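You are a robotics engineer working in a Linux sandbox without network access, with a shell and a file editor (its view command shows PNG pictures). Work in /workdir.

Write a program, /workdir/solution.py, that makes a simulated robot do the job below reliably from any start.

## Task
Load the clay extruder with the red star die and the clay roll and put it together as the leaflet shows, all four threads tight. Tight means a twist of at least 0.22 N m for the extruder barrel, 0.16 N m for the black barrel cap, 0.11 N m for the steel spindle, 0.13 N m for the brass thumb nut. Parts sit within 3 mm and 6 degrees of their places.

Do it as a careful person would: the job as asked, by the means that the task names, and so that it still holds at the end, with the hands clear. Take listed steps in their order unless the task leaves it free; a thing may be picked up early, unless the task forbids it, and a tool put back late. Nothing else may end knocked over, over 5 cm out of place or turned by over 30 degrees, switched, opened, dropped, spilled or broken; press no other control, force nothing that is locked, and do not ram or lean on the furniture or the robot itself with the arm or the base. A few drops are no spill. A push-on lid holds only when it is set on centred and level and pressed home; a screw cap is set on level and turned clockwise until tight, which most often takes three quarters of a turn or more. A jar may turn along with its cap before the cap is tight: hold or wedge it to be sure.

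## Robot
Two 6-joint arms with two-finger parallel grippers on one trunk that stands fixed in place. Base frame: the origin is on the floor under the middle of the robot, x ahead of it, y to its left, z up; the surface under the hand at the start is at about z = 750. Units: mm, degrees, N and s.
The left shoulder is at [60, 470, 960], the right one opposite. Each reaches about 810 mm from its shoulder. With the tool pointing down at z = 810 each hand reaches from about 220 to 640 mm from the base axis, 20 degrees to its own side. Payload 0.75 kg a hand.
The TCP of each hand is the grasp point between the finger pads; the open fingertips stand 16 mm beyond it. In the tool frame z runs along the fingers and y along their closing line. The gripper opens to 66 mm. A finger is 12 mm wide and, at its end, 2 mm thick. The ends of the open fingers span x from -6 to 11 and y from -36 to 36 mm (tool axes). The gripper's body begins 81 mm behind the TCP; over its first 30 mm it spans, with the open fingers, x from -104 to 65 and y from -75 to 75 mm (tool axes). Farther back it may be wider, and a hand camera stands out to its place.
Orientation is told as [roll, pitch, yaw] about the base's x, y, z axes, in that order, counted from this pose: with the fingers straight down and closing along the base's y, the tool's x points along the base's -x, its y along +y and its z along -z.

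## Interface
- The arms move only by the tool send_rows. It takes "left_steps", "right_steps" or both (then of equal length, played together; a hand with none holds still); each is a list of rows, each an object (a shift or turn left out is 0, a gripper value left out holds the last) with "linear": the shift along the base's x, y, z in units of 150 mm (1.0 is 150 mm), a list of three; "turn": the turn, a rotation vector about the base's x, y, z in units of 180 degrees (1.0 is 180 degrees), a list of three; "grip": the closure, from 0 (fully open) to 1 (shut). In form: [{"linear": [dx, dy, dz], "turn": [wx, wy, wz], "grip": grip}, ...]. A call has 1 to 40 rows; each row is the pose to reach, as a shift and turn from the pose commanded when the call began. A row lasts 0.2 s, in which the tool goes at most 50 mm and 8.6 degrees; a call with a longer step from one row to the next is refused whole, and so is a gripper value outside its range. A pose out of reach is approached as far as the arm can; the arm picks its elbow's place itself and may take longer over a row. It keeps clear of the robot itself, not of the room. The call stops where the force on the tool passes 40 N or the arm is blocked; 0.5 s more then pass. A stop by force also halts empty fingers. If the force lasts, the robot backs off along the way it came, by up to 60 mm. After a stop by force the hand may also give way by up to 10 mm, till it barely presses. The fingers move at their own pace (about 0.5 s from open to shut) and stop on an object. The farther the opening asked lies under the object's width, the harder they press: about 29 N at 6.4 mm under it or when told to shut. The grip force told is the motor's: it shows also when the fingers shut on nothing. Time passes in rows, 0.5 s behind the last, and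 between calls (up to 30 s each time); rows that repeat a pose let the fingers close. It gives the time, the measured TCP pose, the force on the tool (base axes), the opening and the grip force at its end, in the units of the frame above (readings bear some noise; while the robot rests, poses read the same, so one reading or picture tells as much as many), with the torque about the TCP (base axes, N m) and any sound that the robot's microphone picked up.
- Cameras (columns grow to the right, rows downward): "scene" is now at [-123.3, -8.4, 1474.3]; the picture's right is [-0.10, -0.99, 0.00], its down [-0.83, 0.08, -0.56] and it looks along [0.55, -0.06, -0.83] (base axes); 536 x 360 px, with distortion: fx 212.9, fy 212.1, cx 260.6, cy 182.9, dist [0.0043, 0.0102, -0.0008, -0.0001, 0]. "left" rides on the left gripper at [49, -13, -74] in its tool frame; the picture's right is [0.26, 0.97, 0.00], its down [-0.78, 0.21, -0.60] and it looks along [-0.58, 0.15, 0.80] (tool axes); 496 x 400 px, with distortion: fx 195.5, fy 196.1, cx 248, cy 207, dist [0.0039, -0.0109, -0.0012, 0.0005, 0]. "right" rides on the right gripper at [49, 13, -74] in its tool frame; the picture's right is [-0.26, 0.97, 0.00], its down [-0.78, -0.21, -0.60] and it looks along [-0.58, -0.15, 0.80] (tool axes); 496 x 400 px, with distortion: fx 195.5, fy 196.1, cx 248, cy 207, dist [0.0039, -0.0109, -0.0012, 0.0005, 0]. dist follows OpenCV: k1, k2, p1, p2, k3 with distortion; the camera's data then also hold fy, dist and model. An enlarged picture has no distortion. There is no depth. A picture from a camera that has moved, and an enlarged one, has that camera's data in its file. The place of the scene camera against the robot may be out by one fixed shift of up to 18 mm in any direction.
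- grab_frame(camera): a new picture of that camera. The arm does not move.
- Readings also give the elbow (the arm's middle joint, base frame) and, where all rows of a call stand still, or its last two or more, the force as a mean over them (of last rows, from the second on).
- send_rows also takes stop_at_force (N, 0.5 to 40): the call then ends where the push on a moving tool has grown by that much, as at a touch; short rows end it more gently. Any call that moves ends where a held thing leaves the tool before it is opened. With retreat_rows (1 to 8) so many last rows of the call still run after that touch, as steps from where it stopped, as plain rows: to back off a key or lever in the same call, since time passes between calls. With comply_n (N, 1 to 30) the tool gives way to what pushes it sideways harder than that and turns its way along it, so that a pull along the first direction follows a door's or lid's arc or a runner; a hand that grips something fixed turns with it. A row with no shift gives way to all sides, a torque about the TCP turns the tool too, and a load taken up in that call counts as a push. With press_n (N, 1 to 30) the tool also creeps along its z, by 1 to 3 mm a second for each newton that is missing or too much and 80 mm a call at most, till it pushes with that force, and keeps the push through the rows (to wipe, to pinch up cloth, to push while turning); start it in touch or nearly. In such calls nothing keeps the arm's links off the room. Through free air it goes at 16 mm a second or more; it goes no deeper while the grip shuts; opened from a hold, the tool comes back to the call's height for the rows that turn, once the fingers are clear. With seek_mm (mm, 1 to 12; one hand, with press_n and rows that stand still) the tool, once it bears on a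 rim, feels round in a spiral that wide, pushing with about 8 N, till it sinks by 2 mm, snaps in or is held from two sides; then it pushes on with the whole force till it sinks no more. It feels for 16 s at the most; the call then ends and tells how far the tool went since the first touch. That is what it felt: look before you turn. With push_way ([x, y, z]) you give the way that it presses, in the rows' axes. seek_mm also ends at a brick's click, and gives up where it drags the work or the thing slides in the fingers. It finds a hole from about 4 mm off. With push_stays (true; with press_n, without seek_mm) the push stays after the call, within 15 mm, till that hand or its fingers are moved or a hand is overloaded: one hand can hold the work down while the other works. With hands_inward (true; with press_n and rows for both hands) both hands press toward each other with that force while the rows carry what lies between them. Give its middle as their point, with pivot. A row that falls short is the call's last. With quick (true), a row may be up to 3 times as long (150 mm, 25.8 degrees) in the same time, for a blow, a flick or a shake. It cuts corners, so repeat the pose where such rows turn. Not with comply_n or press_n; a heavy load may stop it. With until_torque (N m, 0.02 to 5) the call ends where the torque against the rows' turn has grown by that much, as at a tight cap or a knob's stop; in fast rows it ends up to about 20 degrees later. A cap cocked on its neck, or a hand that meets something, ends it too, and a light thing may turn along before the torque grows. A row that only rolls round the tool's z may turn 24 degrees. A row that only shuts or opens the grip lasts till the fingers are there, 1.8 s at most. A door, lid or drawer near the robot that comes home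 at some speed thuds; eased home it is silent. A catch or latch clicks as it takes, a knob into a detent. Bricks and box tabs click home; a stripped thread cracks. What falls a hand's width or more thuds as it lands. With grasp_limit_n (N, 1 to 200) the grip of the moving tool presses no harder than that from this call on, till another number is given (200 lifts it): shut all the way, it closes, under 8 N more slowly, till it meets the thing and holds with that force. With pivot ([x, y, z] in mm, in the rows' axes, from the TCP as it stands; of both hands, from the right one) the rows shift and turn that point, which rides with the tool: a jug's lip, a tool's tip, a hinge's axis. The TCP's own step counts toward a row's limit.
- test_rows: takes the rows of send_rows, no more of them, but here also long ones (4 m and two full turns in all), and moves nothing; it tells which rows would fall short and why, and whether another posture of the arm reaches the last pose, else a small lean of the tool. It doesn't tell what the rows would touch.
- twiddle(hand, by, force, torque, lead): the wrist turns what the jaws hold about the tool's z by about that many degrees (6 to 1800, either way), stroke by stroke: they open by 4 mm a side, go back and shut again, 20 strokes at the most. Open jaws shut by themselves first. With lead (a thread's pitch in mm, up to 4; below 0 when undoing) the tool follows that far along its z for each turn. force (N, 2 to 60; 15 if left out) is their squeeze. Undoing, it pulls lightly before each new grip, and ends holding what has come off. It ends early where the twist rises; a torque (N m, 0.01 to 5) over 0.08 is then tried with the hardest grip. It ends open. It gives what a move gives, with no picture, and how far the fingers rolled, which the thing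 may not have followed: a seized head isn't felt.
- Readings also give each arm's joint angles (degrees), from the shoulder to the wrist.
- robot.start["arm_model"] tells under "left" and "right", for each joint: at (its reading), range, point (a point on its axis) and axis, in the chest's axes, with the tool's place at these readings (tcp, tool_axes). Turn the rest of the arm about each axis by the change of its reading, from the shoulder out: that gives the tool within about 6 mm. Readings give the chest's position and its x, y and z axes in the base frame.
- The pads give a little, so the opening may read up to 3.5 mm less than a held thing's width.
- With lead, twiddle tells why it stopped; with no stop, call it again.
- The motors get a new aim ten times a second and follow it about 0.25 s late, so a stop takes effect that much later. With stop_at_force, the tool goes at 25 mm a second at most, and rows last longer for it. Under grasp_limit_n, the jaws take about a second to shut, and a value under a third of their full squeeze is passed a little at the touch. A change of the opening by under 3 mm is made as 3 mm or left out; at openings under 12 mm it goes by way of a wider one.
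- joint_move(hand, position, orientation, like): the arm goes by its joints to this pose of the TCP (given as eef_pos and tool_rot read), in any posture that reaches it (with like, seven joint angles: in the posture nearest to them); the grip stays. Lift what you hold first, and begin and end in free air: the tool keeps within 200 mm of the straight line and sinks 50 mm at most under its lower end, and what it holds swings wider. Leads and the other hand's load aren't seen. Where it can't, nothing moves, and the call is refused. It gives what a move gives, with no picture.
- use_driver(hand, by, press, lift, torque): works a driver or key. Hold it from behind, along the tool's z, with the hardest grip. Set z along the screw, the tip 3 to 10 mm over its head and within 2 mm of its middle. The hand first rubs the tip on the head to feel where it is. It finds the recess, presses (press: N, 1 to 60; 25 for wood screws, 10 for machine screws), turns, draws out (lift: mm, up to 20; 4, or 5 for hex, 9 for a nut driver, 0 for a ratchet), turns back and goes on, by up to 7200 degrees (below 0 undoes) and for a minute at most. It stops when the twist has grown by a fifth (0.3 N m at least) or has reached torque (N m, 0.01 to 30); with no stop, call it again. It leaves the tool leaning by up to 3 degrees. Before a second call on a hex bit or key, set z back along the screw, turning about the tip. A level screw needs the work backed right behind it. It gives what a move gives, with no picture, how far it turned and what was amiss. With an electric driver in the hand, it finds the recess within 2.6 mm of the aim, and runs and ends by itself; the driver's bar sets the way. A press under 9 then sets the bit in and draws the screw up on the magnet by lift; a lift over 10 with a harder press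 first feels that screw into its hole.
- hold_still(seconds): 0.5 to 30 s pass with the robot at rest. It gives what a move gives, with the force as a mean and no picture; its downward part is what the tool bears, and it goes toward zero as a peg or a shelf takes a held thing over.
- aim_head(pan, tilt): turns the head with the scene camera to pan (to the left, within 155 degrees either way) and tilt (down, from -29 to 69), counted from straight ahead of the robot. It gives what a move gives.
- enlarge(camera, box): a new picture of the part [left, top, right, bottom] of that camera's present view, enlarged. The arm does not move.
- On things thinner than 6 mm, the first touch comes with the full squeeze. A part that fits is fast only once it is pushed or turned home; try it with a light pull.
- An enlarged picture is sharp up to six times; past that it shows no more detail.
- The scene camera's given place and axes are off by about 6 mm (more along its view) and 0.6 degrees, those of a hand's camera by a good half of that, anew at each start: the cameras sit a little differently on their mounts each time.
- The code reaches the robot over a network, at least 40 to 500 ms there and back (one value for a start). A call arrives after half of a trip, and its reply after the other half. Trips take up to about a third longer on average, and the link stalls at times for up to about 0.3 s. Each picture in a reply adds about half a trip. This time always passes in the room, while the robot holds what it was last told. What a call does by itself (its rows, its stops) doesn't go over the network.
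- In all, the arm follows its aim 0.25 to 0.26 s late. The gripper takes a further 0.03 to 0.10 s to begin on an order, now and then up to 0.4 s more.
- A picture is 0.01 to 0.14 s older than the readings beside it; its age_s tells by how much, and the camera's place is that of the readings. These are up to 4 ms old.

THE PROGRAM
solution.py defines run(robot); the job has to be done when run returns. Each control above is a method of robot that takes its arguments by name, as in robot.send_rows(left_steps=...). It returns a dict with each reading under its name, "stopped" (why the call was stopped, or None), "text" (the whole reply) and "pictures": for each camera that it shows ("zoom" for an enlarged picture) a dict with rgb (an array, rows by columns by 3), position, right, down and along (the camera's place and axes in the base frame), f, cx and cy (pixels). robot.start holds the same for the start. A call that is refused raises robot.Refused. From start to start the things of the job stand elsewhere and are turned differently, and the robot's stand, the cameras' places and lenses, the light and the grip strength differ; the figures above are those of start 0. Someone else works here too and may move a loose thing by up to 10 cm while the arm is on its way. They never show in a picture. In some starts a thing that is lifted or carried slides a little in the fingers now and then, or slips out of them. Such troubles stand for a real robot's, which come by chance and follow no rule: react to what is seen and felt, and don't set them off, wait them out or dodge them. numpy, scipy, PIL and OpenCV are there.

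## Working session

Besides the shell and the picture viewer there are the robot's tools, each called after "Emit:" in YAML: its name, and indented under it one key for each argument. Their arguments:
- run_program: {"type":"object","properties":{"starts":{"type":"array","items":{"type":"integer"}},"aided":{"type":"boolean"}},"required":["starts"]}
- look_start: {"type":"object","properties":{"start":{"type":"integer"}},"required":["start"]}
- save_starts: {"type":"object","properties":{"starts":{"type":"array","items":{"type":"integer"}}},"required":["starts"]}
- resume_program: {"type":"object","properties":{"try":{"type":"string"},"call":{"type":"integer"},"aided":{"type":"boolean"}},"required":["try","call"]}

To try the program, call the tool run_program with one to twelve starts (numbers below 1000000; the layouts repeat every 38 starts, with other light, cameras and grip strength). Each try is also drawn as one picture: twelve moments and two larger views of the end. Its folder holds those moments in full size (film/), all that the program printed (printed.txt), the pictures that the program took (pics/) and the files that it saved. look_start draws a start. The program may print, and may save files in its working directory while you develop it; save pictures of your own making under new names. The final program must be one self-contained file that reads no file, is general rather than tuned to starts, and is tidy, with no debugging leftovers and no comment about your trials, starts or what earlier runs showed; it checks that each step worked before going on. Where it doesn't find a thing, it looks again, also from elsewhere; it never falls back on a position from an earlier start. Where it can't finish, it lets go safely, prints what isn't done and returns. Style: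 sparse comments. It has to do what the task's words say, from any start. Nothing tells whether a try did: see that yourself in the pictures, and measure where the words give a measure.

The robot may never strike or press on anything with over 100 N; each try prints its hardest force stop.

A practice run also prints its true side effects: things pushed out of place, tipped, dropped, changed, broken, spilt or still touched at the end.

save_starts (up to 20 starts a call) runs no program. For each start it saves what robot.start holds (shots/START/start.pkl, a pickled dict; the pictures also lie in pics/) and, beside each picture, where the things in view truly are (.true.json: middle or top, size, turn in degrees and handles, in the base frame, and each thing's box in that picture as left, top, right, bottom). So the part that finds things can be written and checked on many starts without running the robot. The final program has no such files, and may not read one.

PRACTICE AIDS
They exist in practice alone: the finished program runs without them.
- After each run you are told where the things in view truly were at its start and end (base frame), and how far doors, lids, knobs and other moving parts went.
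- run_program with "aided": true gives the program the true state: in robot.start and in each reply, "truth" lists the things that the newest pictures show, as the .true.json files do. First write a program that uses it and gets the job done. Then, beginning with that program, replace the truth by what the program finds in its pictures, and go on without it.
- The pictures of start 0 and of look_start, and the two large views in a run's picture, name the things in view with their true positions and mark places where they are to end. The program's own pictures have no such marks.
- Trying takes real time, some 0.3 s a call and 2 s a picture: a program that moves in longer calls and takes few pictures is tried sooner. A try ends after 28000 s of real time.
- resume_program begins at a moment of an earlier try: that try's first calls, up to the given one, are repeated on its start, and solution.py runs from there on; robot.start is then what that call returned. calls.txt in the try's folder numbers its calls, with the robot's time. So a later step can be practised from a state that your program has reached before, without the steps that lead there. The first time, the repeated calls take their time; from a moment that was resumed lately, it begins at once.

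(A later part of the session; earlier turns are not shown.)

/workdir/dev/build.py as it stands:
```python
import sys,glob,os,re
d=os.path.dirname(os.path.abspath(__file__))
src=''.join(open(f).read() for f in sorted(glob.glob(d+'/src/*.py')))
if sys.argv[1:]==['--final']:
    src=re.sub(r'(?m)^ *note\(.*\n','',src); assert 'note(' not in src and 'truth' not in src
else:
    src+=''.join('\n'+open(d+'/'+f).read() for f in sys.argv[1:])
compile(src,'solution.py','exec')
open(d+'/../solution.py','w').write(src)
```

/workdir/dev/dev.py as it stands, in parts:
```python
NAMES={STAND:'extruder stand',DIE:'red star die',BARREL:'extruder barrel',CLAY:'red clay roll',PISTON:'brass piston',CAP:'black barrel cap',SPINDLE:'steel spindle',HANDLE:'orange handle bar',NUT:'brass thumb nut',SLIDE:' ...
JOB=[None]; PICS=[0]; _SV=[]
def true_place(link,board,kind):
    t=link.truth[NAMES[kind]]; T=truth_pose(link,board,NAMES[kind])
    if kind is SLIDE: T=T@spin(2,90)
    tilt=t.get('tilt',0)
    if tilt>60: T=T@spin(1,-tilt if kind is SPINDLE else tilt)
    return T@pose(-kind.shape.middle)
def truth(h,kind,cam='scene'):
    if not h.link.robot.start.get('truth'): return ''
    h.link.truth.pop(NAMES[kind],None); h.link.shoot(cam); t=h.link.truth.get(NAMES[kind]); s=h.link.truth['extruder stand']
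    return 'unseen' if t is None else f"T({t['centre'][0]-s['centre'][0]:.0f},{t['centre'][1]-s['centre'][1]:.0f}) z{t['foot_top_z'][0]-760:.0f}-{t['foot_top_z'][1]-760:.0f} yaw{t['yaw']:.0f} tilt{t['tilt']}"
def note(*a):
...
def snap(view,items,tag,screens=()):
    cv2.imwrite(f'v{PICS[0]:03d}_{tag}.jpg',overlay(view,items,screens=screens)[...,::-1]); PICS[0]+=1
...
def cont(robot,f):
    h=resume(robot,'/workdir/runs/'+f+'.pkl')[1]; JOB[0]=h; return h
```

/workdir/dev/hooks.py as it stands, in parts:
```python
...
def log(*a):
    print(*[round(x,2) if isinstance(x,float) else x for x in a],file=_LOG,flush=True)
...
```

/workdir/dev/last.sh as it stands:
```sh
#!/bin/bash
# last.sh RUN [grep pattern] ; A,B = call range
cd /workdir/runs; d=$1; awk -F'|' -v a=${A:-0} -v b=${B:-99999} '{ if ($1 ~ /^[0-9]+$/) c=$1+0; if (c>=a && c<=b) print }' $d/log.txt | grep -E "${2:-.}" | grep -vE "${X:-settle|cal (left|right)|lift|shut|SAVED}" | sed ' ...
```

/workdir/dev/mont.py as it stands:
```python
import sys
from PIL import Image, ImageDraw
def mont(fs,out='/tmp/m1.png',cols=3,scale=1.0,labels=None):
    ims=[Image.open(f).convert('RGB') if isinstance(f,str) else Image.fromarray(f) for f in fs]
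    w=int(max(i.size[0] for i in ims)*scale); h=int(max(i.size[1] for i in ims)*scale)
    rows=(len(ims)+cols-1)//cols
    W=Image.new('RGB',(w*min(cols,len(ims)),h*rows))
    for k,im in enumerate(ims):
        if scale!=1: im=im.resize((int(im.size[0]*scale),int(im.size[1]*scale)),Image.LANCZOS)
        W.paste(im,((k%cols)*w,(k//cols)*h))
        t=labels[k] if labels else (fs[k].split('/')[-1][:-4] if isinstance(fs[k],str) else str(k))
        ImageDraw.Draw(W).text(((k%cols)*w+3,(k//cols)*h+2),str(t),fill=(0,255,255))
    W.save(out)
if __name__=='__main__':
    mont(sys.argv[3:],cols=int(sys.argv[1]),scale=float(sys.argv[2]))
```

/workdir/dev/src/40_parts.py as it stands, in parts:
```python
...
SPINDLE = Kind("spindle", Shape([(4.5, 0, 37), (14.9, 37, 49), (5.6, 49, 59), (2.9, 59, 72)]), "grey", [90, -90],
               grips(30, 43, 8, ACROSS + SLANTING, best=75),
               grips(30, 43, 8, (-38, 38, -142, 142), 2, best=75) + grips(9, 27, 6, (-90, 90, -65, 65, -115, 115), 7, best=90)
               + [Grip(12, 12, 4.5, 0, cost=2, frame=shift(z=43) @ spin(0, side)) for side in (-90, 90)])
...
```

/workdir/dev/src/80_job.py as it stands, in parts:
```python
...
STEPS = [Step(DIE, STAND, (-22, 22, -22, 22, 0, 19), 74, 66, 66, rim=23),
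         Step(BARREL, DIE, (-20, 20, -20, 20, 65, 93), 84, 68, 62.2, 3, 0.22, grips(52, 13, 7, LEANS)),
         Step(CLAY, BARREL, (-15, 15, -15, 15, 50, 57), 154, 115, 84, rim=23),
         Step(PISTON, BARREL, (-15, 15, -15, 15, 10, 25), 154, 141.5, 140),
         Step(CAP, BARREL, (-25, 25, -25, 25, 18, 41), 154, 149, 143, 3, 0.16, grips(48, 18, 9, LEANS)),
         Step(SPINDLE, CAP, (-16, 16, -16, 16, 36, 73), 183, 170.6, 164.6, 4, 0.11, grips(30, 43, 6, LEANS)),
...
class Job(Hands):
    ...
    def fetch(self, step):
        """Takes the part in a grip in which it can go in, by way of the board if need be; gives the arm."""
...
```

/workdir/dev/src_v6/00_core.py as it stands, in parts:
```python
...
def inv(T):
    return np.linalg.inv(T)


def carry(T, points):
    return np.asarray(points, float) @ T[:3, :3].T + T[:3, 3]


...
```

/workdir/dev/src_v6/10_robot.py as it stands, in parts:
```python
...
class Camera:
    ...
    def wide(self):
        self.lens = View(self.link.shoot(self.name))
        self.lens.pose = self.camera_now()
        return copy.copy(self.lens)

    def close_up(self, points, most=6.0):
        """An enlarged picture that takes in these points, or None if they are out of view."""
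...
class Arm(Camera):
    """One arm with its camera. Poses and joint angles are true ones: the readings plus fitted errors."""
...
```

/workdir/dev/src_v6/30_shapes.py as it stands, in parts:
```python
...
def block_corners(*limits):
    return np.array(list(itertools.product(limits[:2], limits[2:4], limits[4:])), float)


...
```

Emit:
run_program:
  starts: [45,54,56,53,55,57,38,43,44,48,51,47]
  aided: true

```text
start 45: the program ran to its end; ended at 1351 s after 862 calls; force stops 0; side effects: none; picture: runs/037_start45/film.png
truly, at the start (base frame, mm): extruder stand middle [477.0, -38.0, 797.0], turned 77.0 degrees; red star die middle [397.0, 293.0, 769.0], turned -37.0 degrees; red clay roll middle [557.0, 252.0, 788.0], turned -156.0 degrees; brass piston middle [315.0, 140.0, 772.0], turned 31.0 degrees; orange handle bar middle [303.0, -240.0, 766.0], turned -104.0 degrees; white catch slide middle [467.0, 196.0, 768.0], turned 94.0 degrees; extruder barrel middle [408.0, 379.0, 783.0], turned 118.0 degrees; black barrel cap middle [553.0, -291.0, 780.0], turned 174.0 degrees; steel spindle middle [537.0, -173.0, 775.0], turned 115.0 degrees; brass thumb nut middle [387.0, -189.0, 766.0], turned -34.0 degrees; blue round die middle [335.0, 196.0, 769.0], turned -89.0 degrees; extruder ware board middle [432.0, 37.0, 763.0], turned -89.0 degrees; yellow square die middle [333.0, 346.0, 769.0], turned -89.0 degrees
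truly, at the end (base frame, mm): extruder stand middle [477.0, -36.0, 797.0], turned 76.0 degrees; red star die middle [477.0, -36.0, 835.0], turned 154.0 degrees; red clay roll middle [477.0, -36.0, 872.0], turned -101.0 degrees; orange handle bar middle [477.0, -36.0, 979.0], turned 59.0 degrees; white catch slide middle [491.0, -41.0, 780.0], turned -104.0 degrees; extruder barrel middle [477.0, -36.0, 868.0], turned 75.0 degrees; black barrel cap middle [477.0, -36.0, 923.0], turned -158.0 degrees; steel spindle middle [477.0, -36.0, 960.0], turned -123.0 degrees; brass thumb nut middle [477.0, -36.0, 991.0], turned -174.0 degrees; yellow square die middle [334.0, 346.0, 769.0], turned -89.0 degrees; blue round die middle [335.0, 196.0, 769.0], turned -89.0 degrees
The extruder is loaded and put together.

start 54: the program ran to its end; ended at 931 s after 681 calls; force stops 0; side effects: none; picture: runs/037_start54/film.png
truly, at the start (base frame, mm): extruder stand middle [600.0, 30.0, 797.0], turned -90.0 degrees; red star die middle [365.0, 252.0, 760.0], turned 138.0 degrees; red clay roll middle [501.0, 336.0, 788.0], turned 102.0 degrees; brass piston middle [649.0, 194.0, 772.0], turned -16.0 degrees; orange handle bar middle [412.0, -206.0, 766.0], turned 163.0 degrees; white catch slide middle [460.0, 84.0, 768.0], turned -22.0 degrees; extruder barrel middle [610.0, 253.0, 783.0], turned -90.0 degrees; black barrel cap middle [514.0, -106.0, 780.0], turned -69.0 degrees; steel spindle middle [726.0, -267.0, 765.0], turned 105.0 degrees; brass thumb nut middle [368.0, -2.0, 762.0], turned -91.0 degrees; extruder ware board middle [540.0, 30.0, 763.0], turned -90.0 degrees; blue round die middle [445.0, 190.0, 769.0], turned -90.0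 degrees; yellow square die middle [445.0, 340.0, 769.0], turned -90.0 degrees
truly, at the end (base frame, mm): extruder stand middle [600.0, 29.0, 797.0], turned -91.0 degrees; orange handle bar middle [413.0, -206.0, 766.0], turned 163.0 degrees; white catch slide middle [461.0, 84.0, 768.0], turned -22.0 degrees; extruder barrel middle [600.0, 29.0, 868.0], turned 97.0 degrees; black barrel cap middle [600.0, 29.0, 923.0], turned -33.0 degrees; steel spindle middle [772.0, -255.0, 765.0], turned 15.0 degrees; brass thumb nut middle [368.0, -2.0, 761.0], turned -92.0 degrees; yellow square die middle [445.0, 340.0, 769.0], turned -90.0 degrees; blue round die middle [446.0, 190.0, 769.0], turned -90.0 degrees
Stopped, because neither hand can take the spindle. Not done: spindle, handle bar, thumb nut, catch slide.

start 56: the program ran to its end; ended at 1391 s after 863 calls; force stops 0; side effects: none; picture: runs/037_start56/film.png
truly, at the start (base frame, mm): extruder stand middle [550.0, -20.0, 797.0], turned -90.0 degrees; red star die middle [453.0, 166.0, 769.0], turned -61.0 degrees; red clay roll middle [492.0, 323.0, 788.0], turned -90.0 degrees; brass piston middle [509.0, 265.0, 772.0], turned -100.0 degrees; orange handle bar middle [441.0, -226.0, 766.0], turned -35.0 degrees; white catch slide middle [402.0, -102.0, 768.0], turned -13.0 degrees; extruder barrel middle [402.0, 37.0, 783.0], turned 78.0 degrees; black barrel cap middle [683.0, -302.0, 770.0], turned -156.0 degrees; steel spindle middle [344.0, -282.0, 775.0], turned -4.0 degrees; brass thumb nut middle [453.0, -318.0, 766.0], turned -12.0 degrees; blue round die middle [395.0, 140.0, 769.0], turned -90.0 degrees; yellow square die middle [395.0, 290.0, 769.0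], turned -90.0 degrees; extruder ware board middle [490.0, -20.0, 763.0], turned -90.0 degrees
truly, at the end (base frame, mm): extruder stand middle [554.0, -18.0, 797.0], turned -90.0 degrees; red star die middle [553.0, -18.0, 835.0], turned 24.0 degrees; red clay roll middle [553.0, -18.0, 872.0], turned -1.0 degrees; brass piston middle [553.0, -18.0, 912.0], turned 141.0 degrees; orange handle bar middle [554.0, -18.0, 979.0], turned 85.0 degrees; white catch slide middle [539.0, -19.0, 780.0], turned 91.0 degrees; extruder barrel middle [554.0, -18.0, 868.0], turned 97.0 degrees; black barrel cap middle [554.0, -18.0, 923.0], turned -156.0 degrees; steel spindle middle [554.0, -18.0, 960.0], turned -96.0 degrees; brass thumb nut middle [554.0, -18.0, 991.0], turned 22.0 degrees; yellow square die middle [396.0, 291.0, 769.0], turned -90.0 degrees; blue round die middle [396.0, 141.0, 769.0], turned -90.0 degrees
The extruder is loaded and put together.

start 53: the program ran to its end; ended at 1905 s after 1137 calls; force stops 0; side effects: none; picture: runs/037_start53/film.png
truly, at the start (base frame, mm): extruder stand middle [550.0, 80.0, 797.0], turned -90.0 degrees; red star die middle [557.0, 335.0, 769.0], turned -95.0 degrees; red clay roll middle [566.0, 281.0, 788.0], turned 14.0 degrees; brass piston middle [311.0, 356.0, 762.0], turned 28.0 degrees; orange handle bar middle [353.0, -139.0, 766.0], turned -113.0 degrees; white catch slide middle [404.0, 24.0, 768.0], turned 111.0 degrees; extruder barrel middle [569.0, 219.0, 783.0], turned 45.0 degrees; black barrel cap middle [521.0, -134.0, 780.0], turned -26.0 degrees; steel spindle middle [441.0, -186.0, 775.0], turned 49.0 degrees; brass thumb nut middle [311.0, -2.0, 756.0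], turned 106.0 degrees; blue round die middle [395.0, 240.0, 769.0], turned -90.0 degrees; extruder ware board middle [490.0, 80.0, 763.0], turned -90.0 degrees; yellow square die middle [395.0, 390.0, 769.0], turned -90.0 degrees
truly, at the end (base frame, mm): extruder stand middle [575.0, 71.0, 797.0], turned -91.0 degrees; orange handle bar middle [575.0, 71.0, 979.0], turned -63.0 degrees; white catch slide middle [560.0, 69.0, 780.0], turned 89.0 degrees; extruder barrel middle [575.0, 71.0, 868.0], turned 137.0 degrees; black barrel cap middle [575.0, 71.0, 923.0], turned -108.0 degrees; steel spindle middle [575.0, 71.0, 960.0], turned -151.0 degrees; brass thumb nut middle [575.0, 71.0, 991.0], turned -134.0 degrees; yellow square die middle [397.0, 390.0, 769.0], turned -90.0 degrees; blue round die middle [397.0, 240.0, 769.0], turned -90.0 degrees
The extruder is loaded and put together.

start 55: the program ran to its end; ended at 1497 s after 837 calls; force stops 0; side effects: none; picture: runs/037_start55/film.png
truly, at the start (base frame, mm): extruder stand middle [500.0, 80.0, 797.0], turned -90.0 degrees; red star die middle [452.0, 241.0, 769.0], turned -73.0 degrees; red clay roll middle [542.0, 339.0, 788.0], turned 52.0 degrees; brass piston middle [382.0, 176.0, 772.0], turned 1.0 degrees; orange handle bar middle [312.0, -198.0, 766.0], turned 9.0 degrees; white catch slide middle [310.0, -59.0, 768.0], turned 14.0 degrees; extruder barrel middle [555.0, 246.0, 783.0], turned 10.0 degrees; black barrel cap middle [472.0, -94.0, 780.0], turned 104.0 degrees; steel spindle middle [501.0, -180.0, 775.0], turned -104.0 degrees; brass thumb nut middle [450.0, -216.0, 766.0], turned 69.0 degrees; blue round die middle [345.0, 240.0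, 769.0], turned -90.0 degrees; extruder ware board middle [440.0, 80.0, 763.0], turned -90.0 degrees; yellow square die middle [345.0, 390.0, 769.0], turned -90.0 degrees; extruder leaflet middle [720.0, 96.0, 883.0], turned -91.0 degrees
truly, at the end (base frame, mm): extruder stand middle [499.0, 82.0, 797.0], turned -91.0 degrees; orange handle bar middle [498.0, 83.0, 979.0], turned -126.0 degrees; white catch slide middle [484.0, 81.0, 780.0], turned 90.0 degrees; extruder barrel middle [499.0, 82.0, 868.0], turned 109.0 degrees; black barrel cap middle [499.0, 82.0, 923.0], turned -179.0 degrees; steel spindle middle [499.0, 82.0, 960.0], turned 144.0 degrees; brass thumb nut middle [499.0, 82.0, 991.0], turned 95.0 degrees; yellow square die middle [345.0, 390.0, 769.0], turned -90.0 degrees; blue round die middle [345.0, 240.0, 769.0], turned -90.0 degrees
The extruder is loaded and put together.

start 57: the program ran to its end; ended at 1534 s after 965 calls; force stops 0; side effects: none; picture: runs/037_start57/film.png
truly, at the start (base frame, mm): extruder stand middle [550.0, -20.0, 797.0], turned -90.0 degrees; red star die middle [621.0, 258.0, 769.0], turned -106.0 degrees; red clay roll middle [624.0, 144.0, 788.0], turned -63.0 degrees; brass piston middle [311.0, 122.0, 762.0], turned 169.0 degrees; orange handle bar middle [500.0, -336.0, 766.0], turned 130.0 degrees; white catch slide middle [370.0, -15.0, 768.0], turned 118.0 degrees; extruder barrel middle [463.0, 298.0, 783.0], turned 13.0 degrees; black barrel cap middle [525.0, -179.0, 780.0], turned 92.0 degrees; steel spindle middle [309.0, -254.0, 765.0], turned -103.0 degrees; brass thumb nut middle [450.0, -141.0, 766.0], turned -19.0 degrees; blue round die middle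 [395.0, 140.0, 769.0], turned -90.0 degrees; yellow square die middle [395.0, 290.0, 769.0], turned -90.0 degrees; extruder ware board middle [490.0, -20.0, 763.0], turned -90.0 degrees; extruder leaflet middle [788.0, 18.0, 883.0], turned -83.0 degrees
truly, at the end (base frame, mm): extruder stand middle [555.0, -18.0, 797.0], turned -90.0 degrees; red star die middle [554.0, -17.0, 835.0], turned -63.0 degrees; red clay roll middle [554.0, -17.0, 872.0], turned -76.0 degrees; orange handle bar middle [555.0, -17.0, 979.0], turned 56.0 degrees; white catch slide middle [540.0, -16.0, 780.0], turned 90.0 degrees; extruder barrel middle [555.0, -18.0, 868.0], turned 112.0 degrees; black barrel cap middle [555.0, -18.0, 923.0], turned 36.0 degrees; steel spindle middle [555.0, -18.0, 960.0], turned -123.0 degrees; brass thumb nut middle [555.0, -18.0, 991.0], turned -29.0 degrees; yellow square die middle [395.0, 291.0, 769.0], turned -90.0 degrees; blue round die middle [396.0, 141.0, 769.0], turned -90.0 degrees
The extruder is loaded and put together.

start 38: the program ran to its end; ended at 1272 s after 877 calls; force stops 0; side effects: none; picture: runs/037_start38/film.png
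truly, at the start (base frame, mm): extruder stand middle [500.0, 30.0, 797.0], turned -90.0 degrees; red star die middle [268.0, 109.0, 760.0], turned 124.0 degrees; red clay roll middle [421.0, 201.0, 788.0], turned 33.0 degrees; brass piston middle [267.0, 322.0, 767.0], turned -178.0 degrees; orange handle bar middle [378.0, -221.0, 766.0], turned 76.0 degrees; white catch slide middle [351.0, -46.0, 768.0], turned -105.0 degrees; extruder barrel middle [486.0, 363.0, 783.0], turned -162.0 degrees; black barrel cap middle [472.0, -307.0, 780.0], turned -117.0 degrees; steel spindle middle [299.0, -248.0, 775.0], turned 30.0 degrees; brass thumb nut middle [478.0, -207.0, 766.0], turned -12.0 degrees; blue round die middle [345.0, 190.0, 769.0], turned -90.0 degrees; yellow square die middle [345.0, 340.0, 769.0], turned -90.0 degrees; extruder ware board middle [440.0, 30.0, 763.0], turned -90.0 degrees
truly, at the end (base frame, mm): extruder stand middle [497.0, 32.0, 797.0], turned -89.0 degrees; orange handle bar middle [497.0, 32.0, 979.0], turned -166.0 degrees; white catch slide middle [482.0, 34.0, 780.0], turned -89.0 degrees; extruder barrel middle [497.0, 32.0, 868.0], turned 143.0 degrees; black barrel cap middle [497.0, 32.0, 923.0], turned 147.0 degrees; steel spindle middle [497.0, 32.0, 960.0], turned -81.0 degrees; brass thumb nut middle [497.0, 32.0, 991.0], turned -4.0 degrees; yellow square die middle [345.0, 340.0, 769.0], turned -90.0 degrees; blue round die middle [345.0, 190.0, 769.0], turned -90.0 degrees
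The extruder is loaded and put together.

start 43: the program ran to its end; ended at 1335 s after 889 calls; force stops 0; side effects: none; picture: runs/037_start43/film.png
truly, at the start (base frame, mm): extruder stand middle [550.0, 30.0, 797.0], turned -90.0 degrees; red star die middle [571.0, 341.0, 769.0], turned 173.0 degrees; red clay roll middle [569.0, 245.0, 788.0], turned 35.0 degrees; brass piston middle [312.0, 298.0, 762.0], turned -83.0 degrees; orange handle bar middle [445.0, -92.0, 766.0], turned 11.0 degrees; white catch slide middle [341.0, -156.0, 768.0], turned 176.0 degrees; extruder barrel middle [511.0, 173.0, 783.0], turned 40.0 degrees; black barrel cap middle [571.0, -160.0, 780.0], turned -22.0 degrees; steel spindle middle [510.0, -296.0, 775.0], turned -49.0 degrees; brass thumb nut middle [438.0, -194.0, 766.0], turned 144.0 degrees; blue round die middle [395.0, 190.0, 769.0], turned -90.0 degrees; extruder ware board middle [490.0, 30.0, 763.0], turned -90.0 degrees; yellow square die middle [395.0, 340.0, 769.0], turned -90.0 degrees
truly, at the end (base frame, mm): extruder stand middle [550.0, 31.0, 797.0], turned -92.0 degrees; orange handle bar middle [550.0, 31.0, 979.0], turned 175.0 degrees; white catch slide middle [535.0, 33.0, 780.0], turned 88.0 degrees; extruder barrel middle [550.0, 31.0, 868.0], turned 94.0 degrees; black barrel cap middle [550.0, 31.0, 923.0], turned -55.0 degrees; steel spindle middle [550.0, 31.0, 960.0], turned -93.0 degrees; brass thumb nut middle [550.0, 31.0, 991.0], turned 147.0 degrees; yellow square die middle [396.0, 340.0, 769.0], turned -90.0 degrees; blue round die middle [396.0, 190.0, 769.0], turned -90.0 degrees
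The extruder is loaded and put together.

start 44: the program ran to its end; ended at 1522 s after 1031 calls; force stops 0; side effects: none; picture: runs/037_start44/film.png
truly, at the start (base frame, mm): extruder stand middle [500.0, 30.0, 797.0], turned -90.0 degrees; red star die middle [555.0, 256.0, 769.0], turned 133.0 degrees; red clay roll middle [527.0, 339.0, 788.0], turned 54.0 degrees; brass piston middle [425.0, 150.0, 772.0], turned 0.0 degrees; orange handle bar middle [365.0, -136.0, 766.0], turned 69.0 degrees; white catch slide middle [323.0, 93.0, 768.0], turned 59.0 degrees; extruder barrel middle [506.0, 156.0, 783.0], turned 6.0 degrees; black barrel cap middle [564.0, -93.0, 780.0], turned -175.0 degrees; steel spindle middle [298.0, -268.0, 775.0], turned -19.0 degrees; brass thumb nut middle [598.0, -231.0, 766.0], turned -148.0 degrees; blue round die middle [345.0, 190.0, 769.0], turned -90.0 degrees; extruder ware board middle [440.0, 30.0, 763.0], turned -90.0 degrees; yellow square die middle [345.0, 340.0, 769.0], turned -90.0 degrees; extruder leaflet middle [711.0, 33.0, 883.0], turned -91.0 degrees
truly, at the end (base frame, mm): extruder stand middle [501.0, 33.0, 797.0], turned -90.0 degrees; orange handle bar middle [501.0, 34.0, 979.0], turned 58.0 degrees; white catch slide middle [486.0, 35.0, 780.0], turned -90.0 degrees; extruder barrel middle [501.0, 33.0, 868.0], turned 146.0 degrees; black barrel cap middle [501.0, 33.0, 923.0], turned 132.0 degrees; steel spindle middle [501.0, 33.0, 960.0], turned -121.0 degrees; brass thumb nut middle [501.0, 33.0, 991.0], turned 179.0 degrees; yellow square die middle [345.0, 340.0, 769.0], turned -90.0 degrees; blue round die middle [346.0, 190.0, 769.0], turned -90.0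 degrees
The extruder is loaded and put together.

start 48: the program ran to its end; ended at 1388 s after 817 calls; force stops 0; side effects: none; picture: runs/037_start48/film.png
truly, at the start (base frame, mm): extruder stand middle [500.0, -70.0, 797.0], turned -90.0 degrees; red star die middle [379.0, 36.0, 769.0], turned 168.0 degrees; red clay roll middle [428.0, 249.0, 788.0], turned -68.0 degrees; brass piston middle [267.0, 82.0, 767.0], turned -166.0 degrees; orange handle bar middle [302.0, -341.0, 766.0], turned 43.0 degrees; white catch slide middle [367.0, -60.0, 768.0], turned 160.0 degrees; extruder barrel middle [534.0, 201.0, 783.0], turned 169.0 degrees; black barrel cap middle [447.0, -388.0, 780.0], turned 62.0 degrees; steel spindle middle [497.0, -199.0, 775.0], turned -101.0 degrees; brass thumb nut middle [369.0, -171.0, 766.0], turned -88.0 degrees; blue round die middle [345.0, 90.0, 769.0], turned -90.0 degrees; yellow square die middle [345.0, 240.0, 769.0], turned -90.0 degrees; extruder ware board middle [440.0, -70.0, 763.0], turned -90.0 degrees
truly, at the end (base frame, mm): extruder stand middle [500.0, -69.0, 797.0], turned -90.0 degrees; red star die middle [499.0, -69.0, 835.0], turned 151.0 degrees; red clay roll middle [499.0, -70.0, 872.0], turned -126.0 degrees; orange handle bar middle [499.0, -69.0, 979.0], turned -176.0 degrees; white catch slide middle [485.0, -68.0, 780.0], turned 90.0 degrees; extruder barrel middle [500.0, -69.0, 868.0], turned 159.0 degrees; black barrel cap middle [500.0, -69.0, 923.0], turned 86.0 degrees; brass thumb nut middle [500.0, -69.0, 991.0], turned 146.0 degrees; yellow square die middle [345.0, 240.0, 769.0], turned -90.0 degrees
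The extruder is loaded and put together.

start 51: the program ran to its end; ended at 1432 s after 890 calls; force stops 0; side effects: none; picture: runs/037_start51/film.png
truly, at the start (base frame, mm): extruder stand middle [514.0, 102.0, 797.0], turned -73.0 degrees; red star die middle [445.0, 347.0, 769.0], turned -68.0 degrees; red clay roll middle [457.0, -95.0, 788.0], turned 14.0 degrees; brass piston middle [340.0, 249.0, 772.0], turned -41.0 degrees; orange handle bar middle [437.0, -291.0, 766.0], turned 162.0 degrees; white catch slide middle [360.0, -40.0, 768.0], turned -94.0 degrees; extruder barrel middle [517.0, 365.0, 783.0], turned 100.0 degrees; black barrel cap middle [388.0, -127.0, 780.0], turned 175.0 degrees; steel spindle middle [584.0, -288.0, 775.0], turned -19.0 degrees; brass thumb nut middle [475.0, -157.0, 766.0], turned -70.0 degrees; blue round die middle [345.0, 190.0, 769.0], turned -90.0 degrees; extruder ware board middle [440.0, 30.0, 763.0], turned -90.0 degrees; yellow square die middle [345.0, 340.0, 769.0], turned -90.0 degrees; extruder leaflet middle [737.0, 69.0, 883.0], turned -91.0 degrees
truly, at the end (base frame, mm): extruder stand middle [515.0, 101.0, 797.0], turned -74.0 degrees; orange handle bar middle [515.0, 101.0, 979.0], turned -9.0 degrees; white catch slide middle [501.0, 96.0, 780.0], turned 106.0 degrees; extruder barrel middle [515.0, 101.0, 868.0], turned 159.0 degrees; black barrel cap middle [515.0, 101.0, 923.0], turned -175.0 degrees; steel spindle middle [515.0, 101.0, 960.0], turned -103.0 degrees; brass thumb nut middle [515.0, 101.0, 991.0], turned -28.0 degrees; yellow square die middle [345.0, 340.0, 769.0], turned -90.0 degrees; blue round die middle [345.0, 190.0, 769.0],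 turned -90.0 degrees
The extruder is loaded and put together.

start 47: the program ran to its end; ended at 1476 s after 875 calls; force stops 0; side effects: none; picture: runs/037_start47/film.png
truly, at the start (base frame, mm): extruder stand middle [550.0, 80.0, 797.0], turned -90.0 degrees; red star die middle [463.0, 338.0, 769.0], turned 107.0 degrees; red clay roll middle [588.0, -58.0, 788.0], turned -47.0 degrees; brass piston middle [360.0, 329.0, 772.0], turned -102.0 degrees; orange handle bar middle [614.0, -276.0, 766.0], turned 54.0 degrees; white catch slide middle [376.0, 4.0, 768.0], turned 115.0 degrees; extruder barrel middle [479.0, 422.0, 783.0], turned -34.0 degrees; black barrel cap middle [338.0, -198.0, 780.0], turned -152.0 degrees; steel spindle middle [526.0, -151.0, 775.0], turned -37.0 degrees; brass thumb nut middle [468.0, -208.0, 766.0], turned 8.0 degrees; blue round die middle [395.0, 240.0, 769.0], turned -90.0 degrees; extruder ware board middle [490.0, 80.0, 763.0], turned -90.0 degrees; yellow square die middle [395.0, 390.0, 769.0], turned -90.0 degrees
truly, at the end (base frame, mm): extruder stand middle [550.0, 80.0, 797.0], turned -91.0 degrees; orange handle bar middle [550.0, 80.0, 979.0], turned -9.0 degrees; white catch slide middle [535.0, 79.0, 780.0], turned 89.0 degrees; extruder barrel middle [550.0, 80.0, 868.0], turned 102.0 degrees; black barrel cap middle [550.0, 80.0, 923.0], turned -54.0 degrees; steel spindle middle [550.0, 80.0, 960.0], turned -103.0 degrees; brass thumb nut middle [550.0, 80.0, 991.0], turned 81.0 degrees; yellow square die middle [395.0, 390.0, 769.0], turned -90.0 degrees; blue round die middle [395.0, 240.0, 769.0], turned -90.0 degrees
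The extruder is loaded and put together.
```

```bash
cd /workdir/dev; cat > sum.sh <<'E'
#!/bin/bash
# sum.sh RUNPREFIX : troubles and end line of every start
cd /workdir/runs; for d in $1_start*; do echo "== $d $(tail -1 $d/printed.txt | cut -c1-60)"; grep -E "TROUBLE" $d/log.txt | cut -c1-150 | sed 's/; the commanded.*one//' | head -${N:-12}; done
E
chmod +x sum.sh; ./sum.sh 037; A=470 B=560 N=30 W=220 ./last.sh 037_start54
```

```text
== 037_start38 The extruder is loaded and put together.
631|886 TROUBLE the thumb nut is not where it was fetch/pick/sight Trouble
== 037_start43 The extruder is loaded and put together.
== 037_start44 The extruder is loaded and put together.
916|1387 TROUBLE the catch slide cannot be put in place as it is held put_in/bring/placing Trouble
== 037_start45 The extruder is loaded and put together.
== 037_start47 The extruder is loaded and put together.
== 037_start48 The extruder is loaded and put together.
== 037_start51 The extruder is loaded and put together.
== 037_start53 The extruder is loaded and put together.
830|1528 TROUBLE the left arm: stopped (left hand): the held thing left the tool fetch/put_down/go/swing/c
1052|1809 TROUBLE the catch slide is not seated inspect Trouble
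== 037_start54 Stopped, because neither hand can take the spindle. Not done
340|522 TROUBLE the fingers missed the piston fetch/pick Trouble
526|820 TROUBLE the fingers missed the spindle fetch/pick Trouble
556|855 TROUBLE the fingers missed the spindle fetch/pick Trouble
576|862 TROUBLE neither hand can take the spindle fetch/plan Trouble
592|862 TROUBLE neither hand can take the spindle fetch/plan Trouble
608|862 TROUBLE neither hand can take the spindle fetch/plan Trouble
624|862 TROUBLE neither hand can take the spindle fetch/plan Trouble
640|862 TROUBLE neither hand can take the spindle fetch/plan Trouble
656|862 TROUBLE neither hand can take the spindle fetch/plan Trouble
672|862 TROUBLE neither hand can take the spindle fetch/plan Trouble
== 037_start55 The extruder is loaded and put together.
== 037_start56 The extruder is loaded and put together.
161|219 TROUBLE the left arm: stopped in row 7 (left hand): the held thing left the tool fetch/pick/lift/b
== 037_start57 The extruder is loaded and put together.
157|256 TROUBLE the barrel is not where it was fetch/pick/sight Trouble
182|289 TROUBLE the barrel is not where it was fetch/pick/sight Trouble
470|693 stroke 670.6 46.8 0.2 0.0 [0.3 0.0 -0.3] 
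471|699 stroke 600.6 46.8 0.1 -0.0 [0.2 0.5 0.6] 
472|707 stroke 530.6 46.6 0.1 0.0 [0.7 0.1 -0.1] 
473|714 stroke 460.6 46.6 0.2 0.0 [0.5 -0.1 -0.6] 
474|721 stroke 390.6 46.6 0.2 0.0 [0.7 0.1 0.3] 
475|728 stroke 320.6 46.6 0.2 0.0 [0.9 -0.0 -0.2] 
476|735 stroke 250.6 46.8 0.2 0.0 [0.9 0.2 0.1] 
477|742 stroke 180.6 46.8 0.2 0.0 [0.9 0.1 0.0] 
478|749 stroke 110.6 46.9 0.1 -0.0 [0.6 0.5 -0.4] 
479|756 stroke 40.6 46.9 0.1 -0.0 [0.9 1.3 0.2] 
481|763 stroke 20.0 46.9 0.1 -0.0 [-0.1 -0.1 -1.8] T(0,0) z143-183 yaw-8 tilt0
483|764 stroke 10.0 46.9 0.2 0.0 [0.1 0.0 -1.4] T(0,0) z143-183 yaw-18 tilt0
485|766 stroke 0.0 46.9 0.3 0.1 [-0.1 0.2 -1.3] T(0,0) z143-183 yaw-27 tilt0
487|768 stroke -10.0 46.6 0.5 0.3 [0.0 0.3 -1.3] T(0,0) z143-183 yaw-30 tilt0
489|770 stroke -20.0 46.6 0.6 0.4 [0.8 -0.2 -1.5] T(0,0) z143-183 yaw-33 tilt0
491|775 stroke -30.0 46.8 0.2 0.0 [0.6 -0.5 0.3] T(0,0) z143-183 yaw-33 tilt0
survey sta0.8 die1.2 die1.2 bar1.2 spi1.1 nut1.0 sli0.96
506|786 look v51 barrel cap 0.9 [-0. -0.2 -0.] [-0.2 0. -0.3]
507|786 inspect barrel cap 0.9 [0. -0.1 -0.3] -0.0 T(0,0) z143-183 yaw-33 tilt0
508|786 look v52 spindle 0.3 [-0. -0. -0.] [-0. 0.2 -0.2]
508|786 absent spindle 0.3
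survey sta0.9 die1.2 die1.2 bar1.2 spi1.1 nut1.0 sli0.96
516|786 plan spindle 17.8 4.3 right 0 [-0. 23.5 43.] [425.0 -116.5 798.4]
520|809 look v54 spindle 0.8 [-0.7 -0.2 -2.2] [2.3 -0.2 -0.5]
520|809 look v54 spindle 0.8 wide [3.5 0.5 -1.2]
526|820 TROUBLE the fingers missed the spindle fetch/pick Trouble
survey sta0.9 die1.2 die1.2 bar1.2 nut1.0 sli0.9 spi0.8 sta0.8 die1.2 die1.2 bar1.2 spi1.1 nut1.0 sli0.97
546|828 plan spindle 20.3 4.3 right 0 [-0. 23.5 43.] [425.0 -116.5 798.4]
550|846 look v57 spindle 0.8 [-0.1 -0.1 -1.] [1.3 0.4 -0.1]
550|846 look v57 spindle 0.8 wide [1.8 0. -0.3]
```

```bash
cd /workdir/dev; A=516 B=560 N=40 W=160 X=xxx ./last.sh 037_start54; A=325 B=345 N=40 W=160 X=xxx ./last.sh 037_start54; cd ../runs; ls 037_start54 | grep -E "v03[0-4]"; python3 ../dev/mont.py 3 0.8 037_start54/v054*.jpg 037_start54/v057*.jpg 037_start54/v03[0-2]_piston.jpg
```

```text
516|786 plan spindle 17.8 4.3 right 0 [-0. 23.5 43.] [425.0 -116.5 798.4]
520|809 look v54 spindle 0.8 [-0.7 -0.2 -2.2] [2.3 -0.2 -0.5]
520|809 look v54 spindle 0.8 wide [3.5 0.5 -1.2]
522|815 settle [0.7 2.7 -1.2] [0.2 0.9 -0.6 -0.5 -0.4 0.5] [0.0 0.8 -0.4 -0.7 -0.2 0.8] [0. 0. 0. 0. 0. 0.]
523|816 settle [0.3 2.8 -0.] [0. 0. 0. 2.0 -0.5 -2.0] [0.0 -0.0 0.0 2.4 -0.6 -2.3] [0.0 0.0 -0.0 0.0 -0.0 -0.0]
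525|819 settle [-1.3 0.6 -1.0] [0. 0. 0. 1.3 0.4 -1.4] [0.0 0.0 -0.1 1.4 0.7 -1.6] [0.0 0.0 -0.0 -0.0 -0.0 0.0]
526|820 shut 0.0 22.9
526|820 TROUBLE the fingers missed the spindle fetch/pick Trouble
survey sta0.9 die1.2 die1.2 bar1.2 nut1.0 sli0.9 spi0.8 sta0.8 die1.2 die1.2 bar1.2 spi1.1 nut1.0 sli0.97
546|828 plan spindle 20.3 4.3 right 0 [-0. 23.5 43.] [425.0 -116.5 798.4]
550|846 look v57 spindle 0.8 [-0.1 -0.1 -1.] [1.3 0.4 -0.1]
550|846 look v57 spindle 0.8 wide [1.8 0. -0.3]
552|850 settle [1.5 -0.1 -1.1] [0.0 0.9 -0.6 -0.8 -0.5 0.8] [0.0 0.9 -0.7 -1.0 -0.4 1.1] [0.0 0.0 -0.0 -0.0 -0.0 0.0]
554|852 settle [0.0 0.7 -2.2] [0.0 0. 1.1 -0.0 -2.0 0.] [-0. -0.0 1.0 -0.1 -1.6 -0.1] [0.0 0.0 -0.0 0.0 -0.0 -0.0]
555|854 settle [0.5 0.7 -0.7] [0.0 0.5 -1.3 0.1 1.4 0.0] [0.0 0.4 -1.1 -0.3 1.4 0.4] [0.0 0.0 0. 0.0 -0.2 -0.0]
556|855 shut 0.0 22.9
556|855 TROUBLE the fingers missed the spindle fetch/pick Trouble
survey sta0.8 die1.2 die1.2 bar1.2 nut1.0 sli0.9 spi0.7 sta0.9 die1.2 die1.2 bar1.2 spi1.0 nut1.0 sli0.96
326|494 plan piston 8.1 3.9 left -40 [-3.3 0. 31.9] None
330|509 look v31 piston 0.9 [0.1 -0.1 0.] [0.3 0.2 0.1]
330|509 look v31 thumb nut 0.6 [-0. -0. -0.] [-1.6 0.6 0.]
330|509 look v31 thumb nut 0.7 wide [4.1 1. 6.7]
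332|512 settle [1.6 0.0 -1.2] [-0.1 0. 1.1 -1.1 -1.9 0.9] [-0.0 0.2 0.9 -0.6 -1.8 0.8] [0.0 0. 0.1 0.1 -0.1 -0.0]
333|513 settle [1.9 1.1 0.0] [0. 0. 0. -1.1 0. 0.8] [0.0 0.0 0.1 -1.1 -0.3 0.9] [-0.0 0. 0.1 0.0 -0.1 -0.0]
335|516 settle [0.6 -0.1 -1.6] [-0.0 0. 0.7 -0.8 -1.1 0.6] [0.0 0. 0.9 -0.9 -1.3 0.7] [-0.0 0. 0.1 0.0 -0.1 -0.0]
336|517 settle [1.2 0.2 0.7] [0. 0. 0. -0.6 -0.0 0.5] [0.0 0.0 0.2 -0.4 -0.3 0.5] [-0.0 0. 0.0 0.0 -0.1 -0.0]
337|518 settle [1.1 0.3 1.2] [-0.0 0. -0.5 0.4 0.5 -0.5] [-0.0 -0.0 -0.7 0.5 0.8 -0.6] [-0.0 0. 0.0 0.0 -0.0 -0.0]
338|519 settle [-0.1 0.0 -1.2] [-0.0 0. 0.3 -0.1 -0.5 0.0] [-0.0 0.0 -0.0 0.1 -0.1 0.] [-0.0 0. 0.1 -0.0 -0.1 -0.0]
339|520 settle [-0.9 0.1 -1.3] [-0.1 0. 0. 0.9 0.0 -1.0] [-0.1 0.0 0.0 0.8 -0.0 -0.7] [-0.0 0. 0.2 -0.0 -0.2 -0.0]
340|522 shut 0.0 20.5
340|522 TROUBLE the fingers missed the piston fetch/pick Trouble
survey sta0.8 die1.2 die1.2 bar1.2 spi1.1 cap1.1 nut1.0 sli0.9 pis0.7 sta0.8 die1.2 die1.2 bar1.2 spi1.1 cap1.1 nut1.0 pis0.9 sli0.96
v030_survey.jpg
v031.pkl
v031_piston.jpg
v032_survey.jpg
v033_survey.jpg
v034.pkl
v034_piston.jpg
```

View /tmp/m1.png

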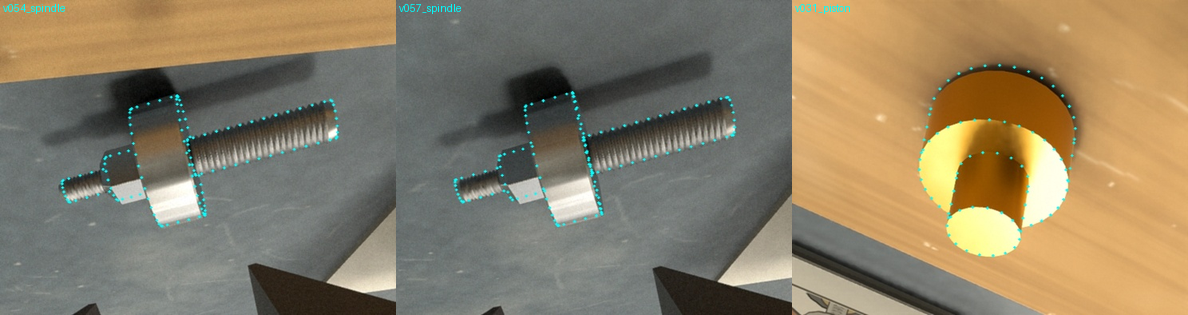

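```bash
cd /workdir/dev; grep SAVED ../runs/037_start54/log.txt; grep -nE " 78[0-9]\.[0-9] s|79[0-9]\.[0-9] s" ../runs/037_start54/calls.txt | head -30; grep -E "^(50[0-9])\|" ../runs/037_start54/log.txt; cat > t16.py <<'E'
_grip=Arm.grip
def _g(self,width,**k):
    h=JOB[0]
    def pics(tag):
        kind=SPINDLE
        v=self.wide(); T=h.room.places[kind]
        v2=self.close_up(carry(self.tool,block_corners(-15,15,-22,22,0,30)))
        snap(v2,[(kind.shape,T)],tag); 
        v3=h.head.close_up(carry(T,kind.shape.corners)); snap(v3,[(kind.shape,T)],tag+'s')
        t=true_place(h.link,h.board,kind)
        note(tag,'true mid in tool',carry(inv(self.tool)@t,kind.shape.middle),'model',carry(inv(self.tool)@T,kind.shape.middle),h.link.truth[NAMES[kind]])
    if width==0: pics('before')
    _grip(self,width,**k)
    if width==0: pics('after')
Arm.grip=_g
def run(robot):
    h=cont(robot,'037_start54/cap')
    try: h.fetch(STEPS[5])
    except Trouble as t: note(t)
E
python3 build.py hooks.py dev.py t16.py
```

```text
86|137 SAVED start
144|193 SAVED die
257|429 SAVED barrel
317|494 SAVED roll
411|588 SAVED piston
507|786 SAVED cap
491:491 781.1 s send_rows
492:492 785.0 s joint_move
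493:493 786.4 s joint_move
494:494 786.6 s enlarge
495:495 786.9 s enlarge
496:496 787.2 s enlarge
497:497 787.6 s enlarge
498:498 787.9 s enlarge
499:499 788.2 s enlarge
500:500 788.5 s enlarge
501:501 788.9 s enlarge
502:502 790.9 s enlarge
503:503 791.5 s grab_frame
504:504 791.9 s enlarge
505:505 792.4 s enlarge
506:506 792.8 s enlarge
507:507 793.1 s enlarge
508:508 793.4 s enlarge
509:509 793.7 s enlarge
510:510 794.1 s enlarge
511:511 794.4 s enlarge
512:512 794.7 s enlarge
506|786 look v51 barrel cap 0.96 [-0.  -0.2 -0. ] [-0.2  0.  -0.3]
507|786 inspect barrel cap 0.96 [ 0.   -0.13 -0.3 ] -0.01 T(0,0) z143-183 yaw-33 tilt0
507|786 SAVED cap
508|786 look v52 spindle 0.3 [-0. -0. -0.] [-0.   0.2 -0.2]
508|786 absent spindle 0.3
```

Emit:
resume_program:
  try: "037_start54"
  call: 503
  aided: true

```text
start 54: the program ran to its end; ended at 818 s after 23 calls; force stops 0; side effects: none; picture: runs/038_start54/film.png
truly, at the start (base frame, mm): extruder stand middle [600.0, 30.0, 797.0], turned -90.0 degrees; red star die middle [365.0, 252.0, 760.0], turned 138.0 degrees; red clay roll middle [501.0, 336.0, 788.0], turned 102.0 degrees; brass piston middle [649.0, 194.0, 772.0], turned -16.0 degrees; orange handle bar middle [412.0, -206.0, 766.0], turned 163.0 degrees; white catch slide middle [460.0, 84.0, 768.0], turned -22.0 degrees; extruder barrel middle [610.0, 253.0, 783.0], turned -90.0 degrees; black barrel cap middle [514.0, -106.0, 780.0], turned -69.0 degrees; steel spindle middle [726.0, -267.0, 765.0], turned 105.0 degrees; brass thumb nut middle [368.0, -2.0, 762.0], turned -91.0 degrees; extruder ware board middle [540.0, 30.0, 763.0], turned -90.0 degrees; blue round die middle [445.0, 190.0, 769.0], turned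 -90.0 degrees; yellow square die middle [445.0, 340.0, 769.0], turned -90.0 degrees
truly, at the end (base frame, mm): extruder stand middle [601.0, 28.0, 797.0], turned -91.0 degrees; red star die middle [601.0, 28.0, 835.0], turned -84.0 degrees; red clay roll middle [601.0, 28.0, 872.0], turned 36.0 degrees; brass piston middle [601.0, 29.0, 912.0], turned 14.0 degrees; orange handle bar middle [413.0, -206.0, 766.0], turned 163.0 degrees; white catch slide middle [461.0, 84.0, 768.0], turned -22.0 degrees; extruder barrel middle [601.0, 28.0, 868.0], turned 97.0 degrees; black barrel cap middle [601.0, 28.0, 923.0], turned -34.0 degrees; steel spindle middle [748.0, -261.0, 765.0], turned 15.0 degrees; brass thumb nut middle [368.0, -2.0, 761.0], turned -92.0 degrees; extruder leaflet middle [821.0, 33.0, 883.0], turned -92.0 degrees; yellow square die middle [445.0, 340.0, 769.0], turned -90.0 degrees; extruder ware board middle [541.0, 30.0, 763.0], turned -90.0 degrees; blue round die middle [446.0, 190.0, 769.0], turned -90.0 degrees
```

```bash
cd /workdir/runs; cat 038_start54/log.txt | cut -c1-420; python3 ../dev/mont.py 2 1 038_start54/v*before*.jpg 038_start54/v*after*.jpg
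```

```text
survey sta0.90 die1.25 die1.23 bar1.23 spi1.16 nut1.04 sli0.96
515|790 plan spindle 17.85 4.38 right 0 [-0.  23.5 43. ] [ 425.06 -116.5   798.4 ]
519|807 look v1 spindle 0.78 [ 0.2  0.1 -0.4] [ 3.7  0.5 -1.1]
519|807 look v1 spindle 0.81 wide [ 2.  -0.3 -0.2]
521|812    settle [ 0.92  1.65 -1.15] [ 0.07  0.84 -0.29  0.17 -0.95  0.  ] [-0.02  0.68 -0.2   0.67 -0.91 -0.42] [0. 0. 0. 0. 0. 0.]
523|815    settle [ 0.2   0.6  -1.64] [ 0.06  0.42 -0.34 -0.15  0.   -0.  ] [ 0.05  0.65 -0.79 -0.17  0.35 -0.39] [ 0.03  0.05 -0.03 -0.15 -0.01  0.  ]
526|815 before true mid in tool [-13.01   8.2   34.07] model [ 0.11  7.17 22.72] {'name': 'steel spindle', 'centre': [748.0, -261.0, 765.0], 'size': [30.0, 30.0, 72.0], 'yaw': 15.0, 'tilt': 90, 'foot_top_z': [749.0, 781.0]}
530|817 after true mid in tool [-13.57   8.55  33.94] model [-0.43  7.49 22.62] {'name': 'steel spindle', 'centre': [748.0, -261.0, 765.0], 'size': [30.0, 30.0, 72.0], 'yaw': 15.0, 'tilt': 90, 'foot_top_z': [749.0, 781.0]}
530|817 shut 0.0 22.6
530|817 the fingers missed the spindle
```

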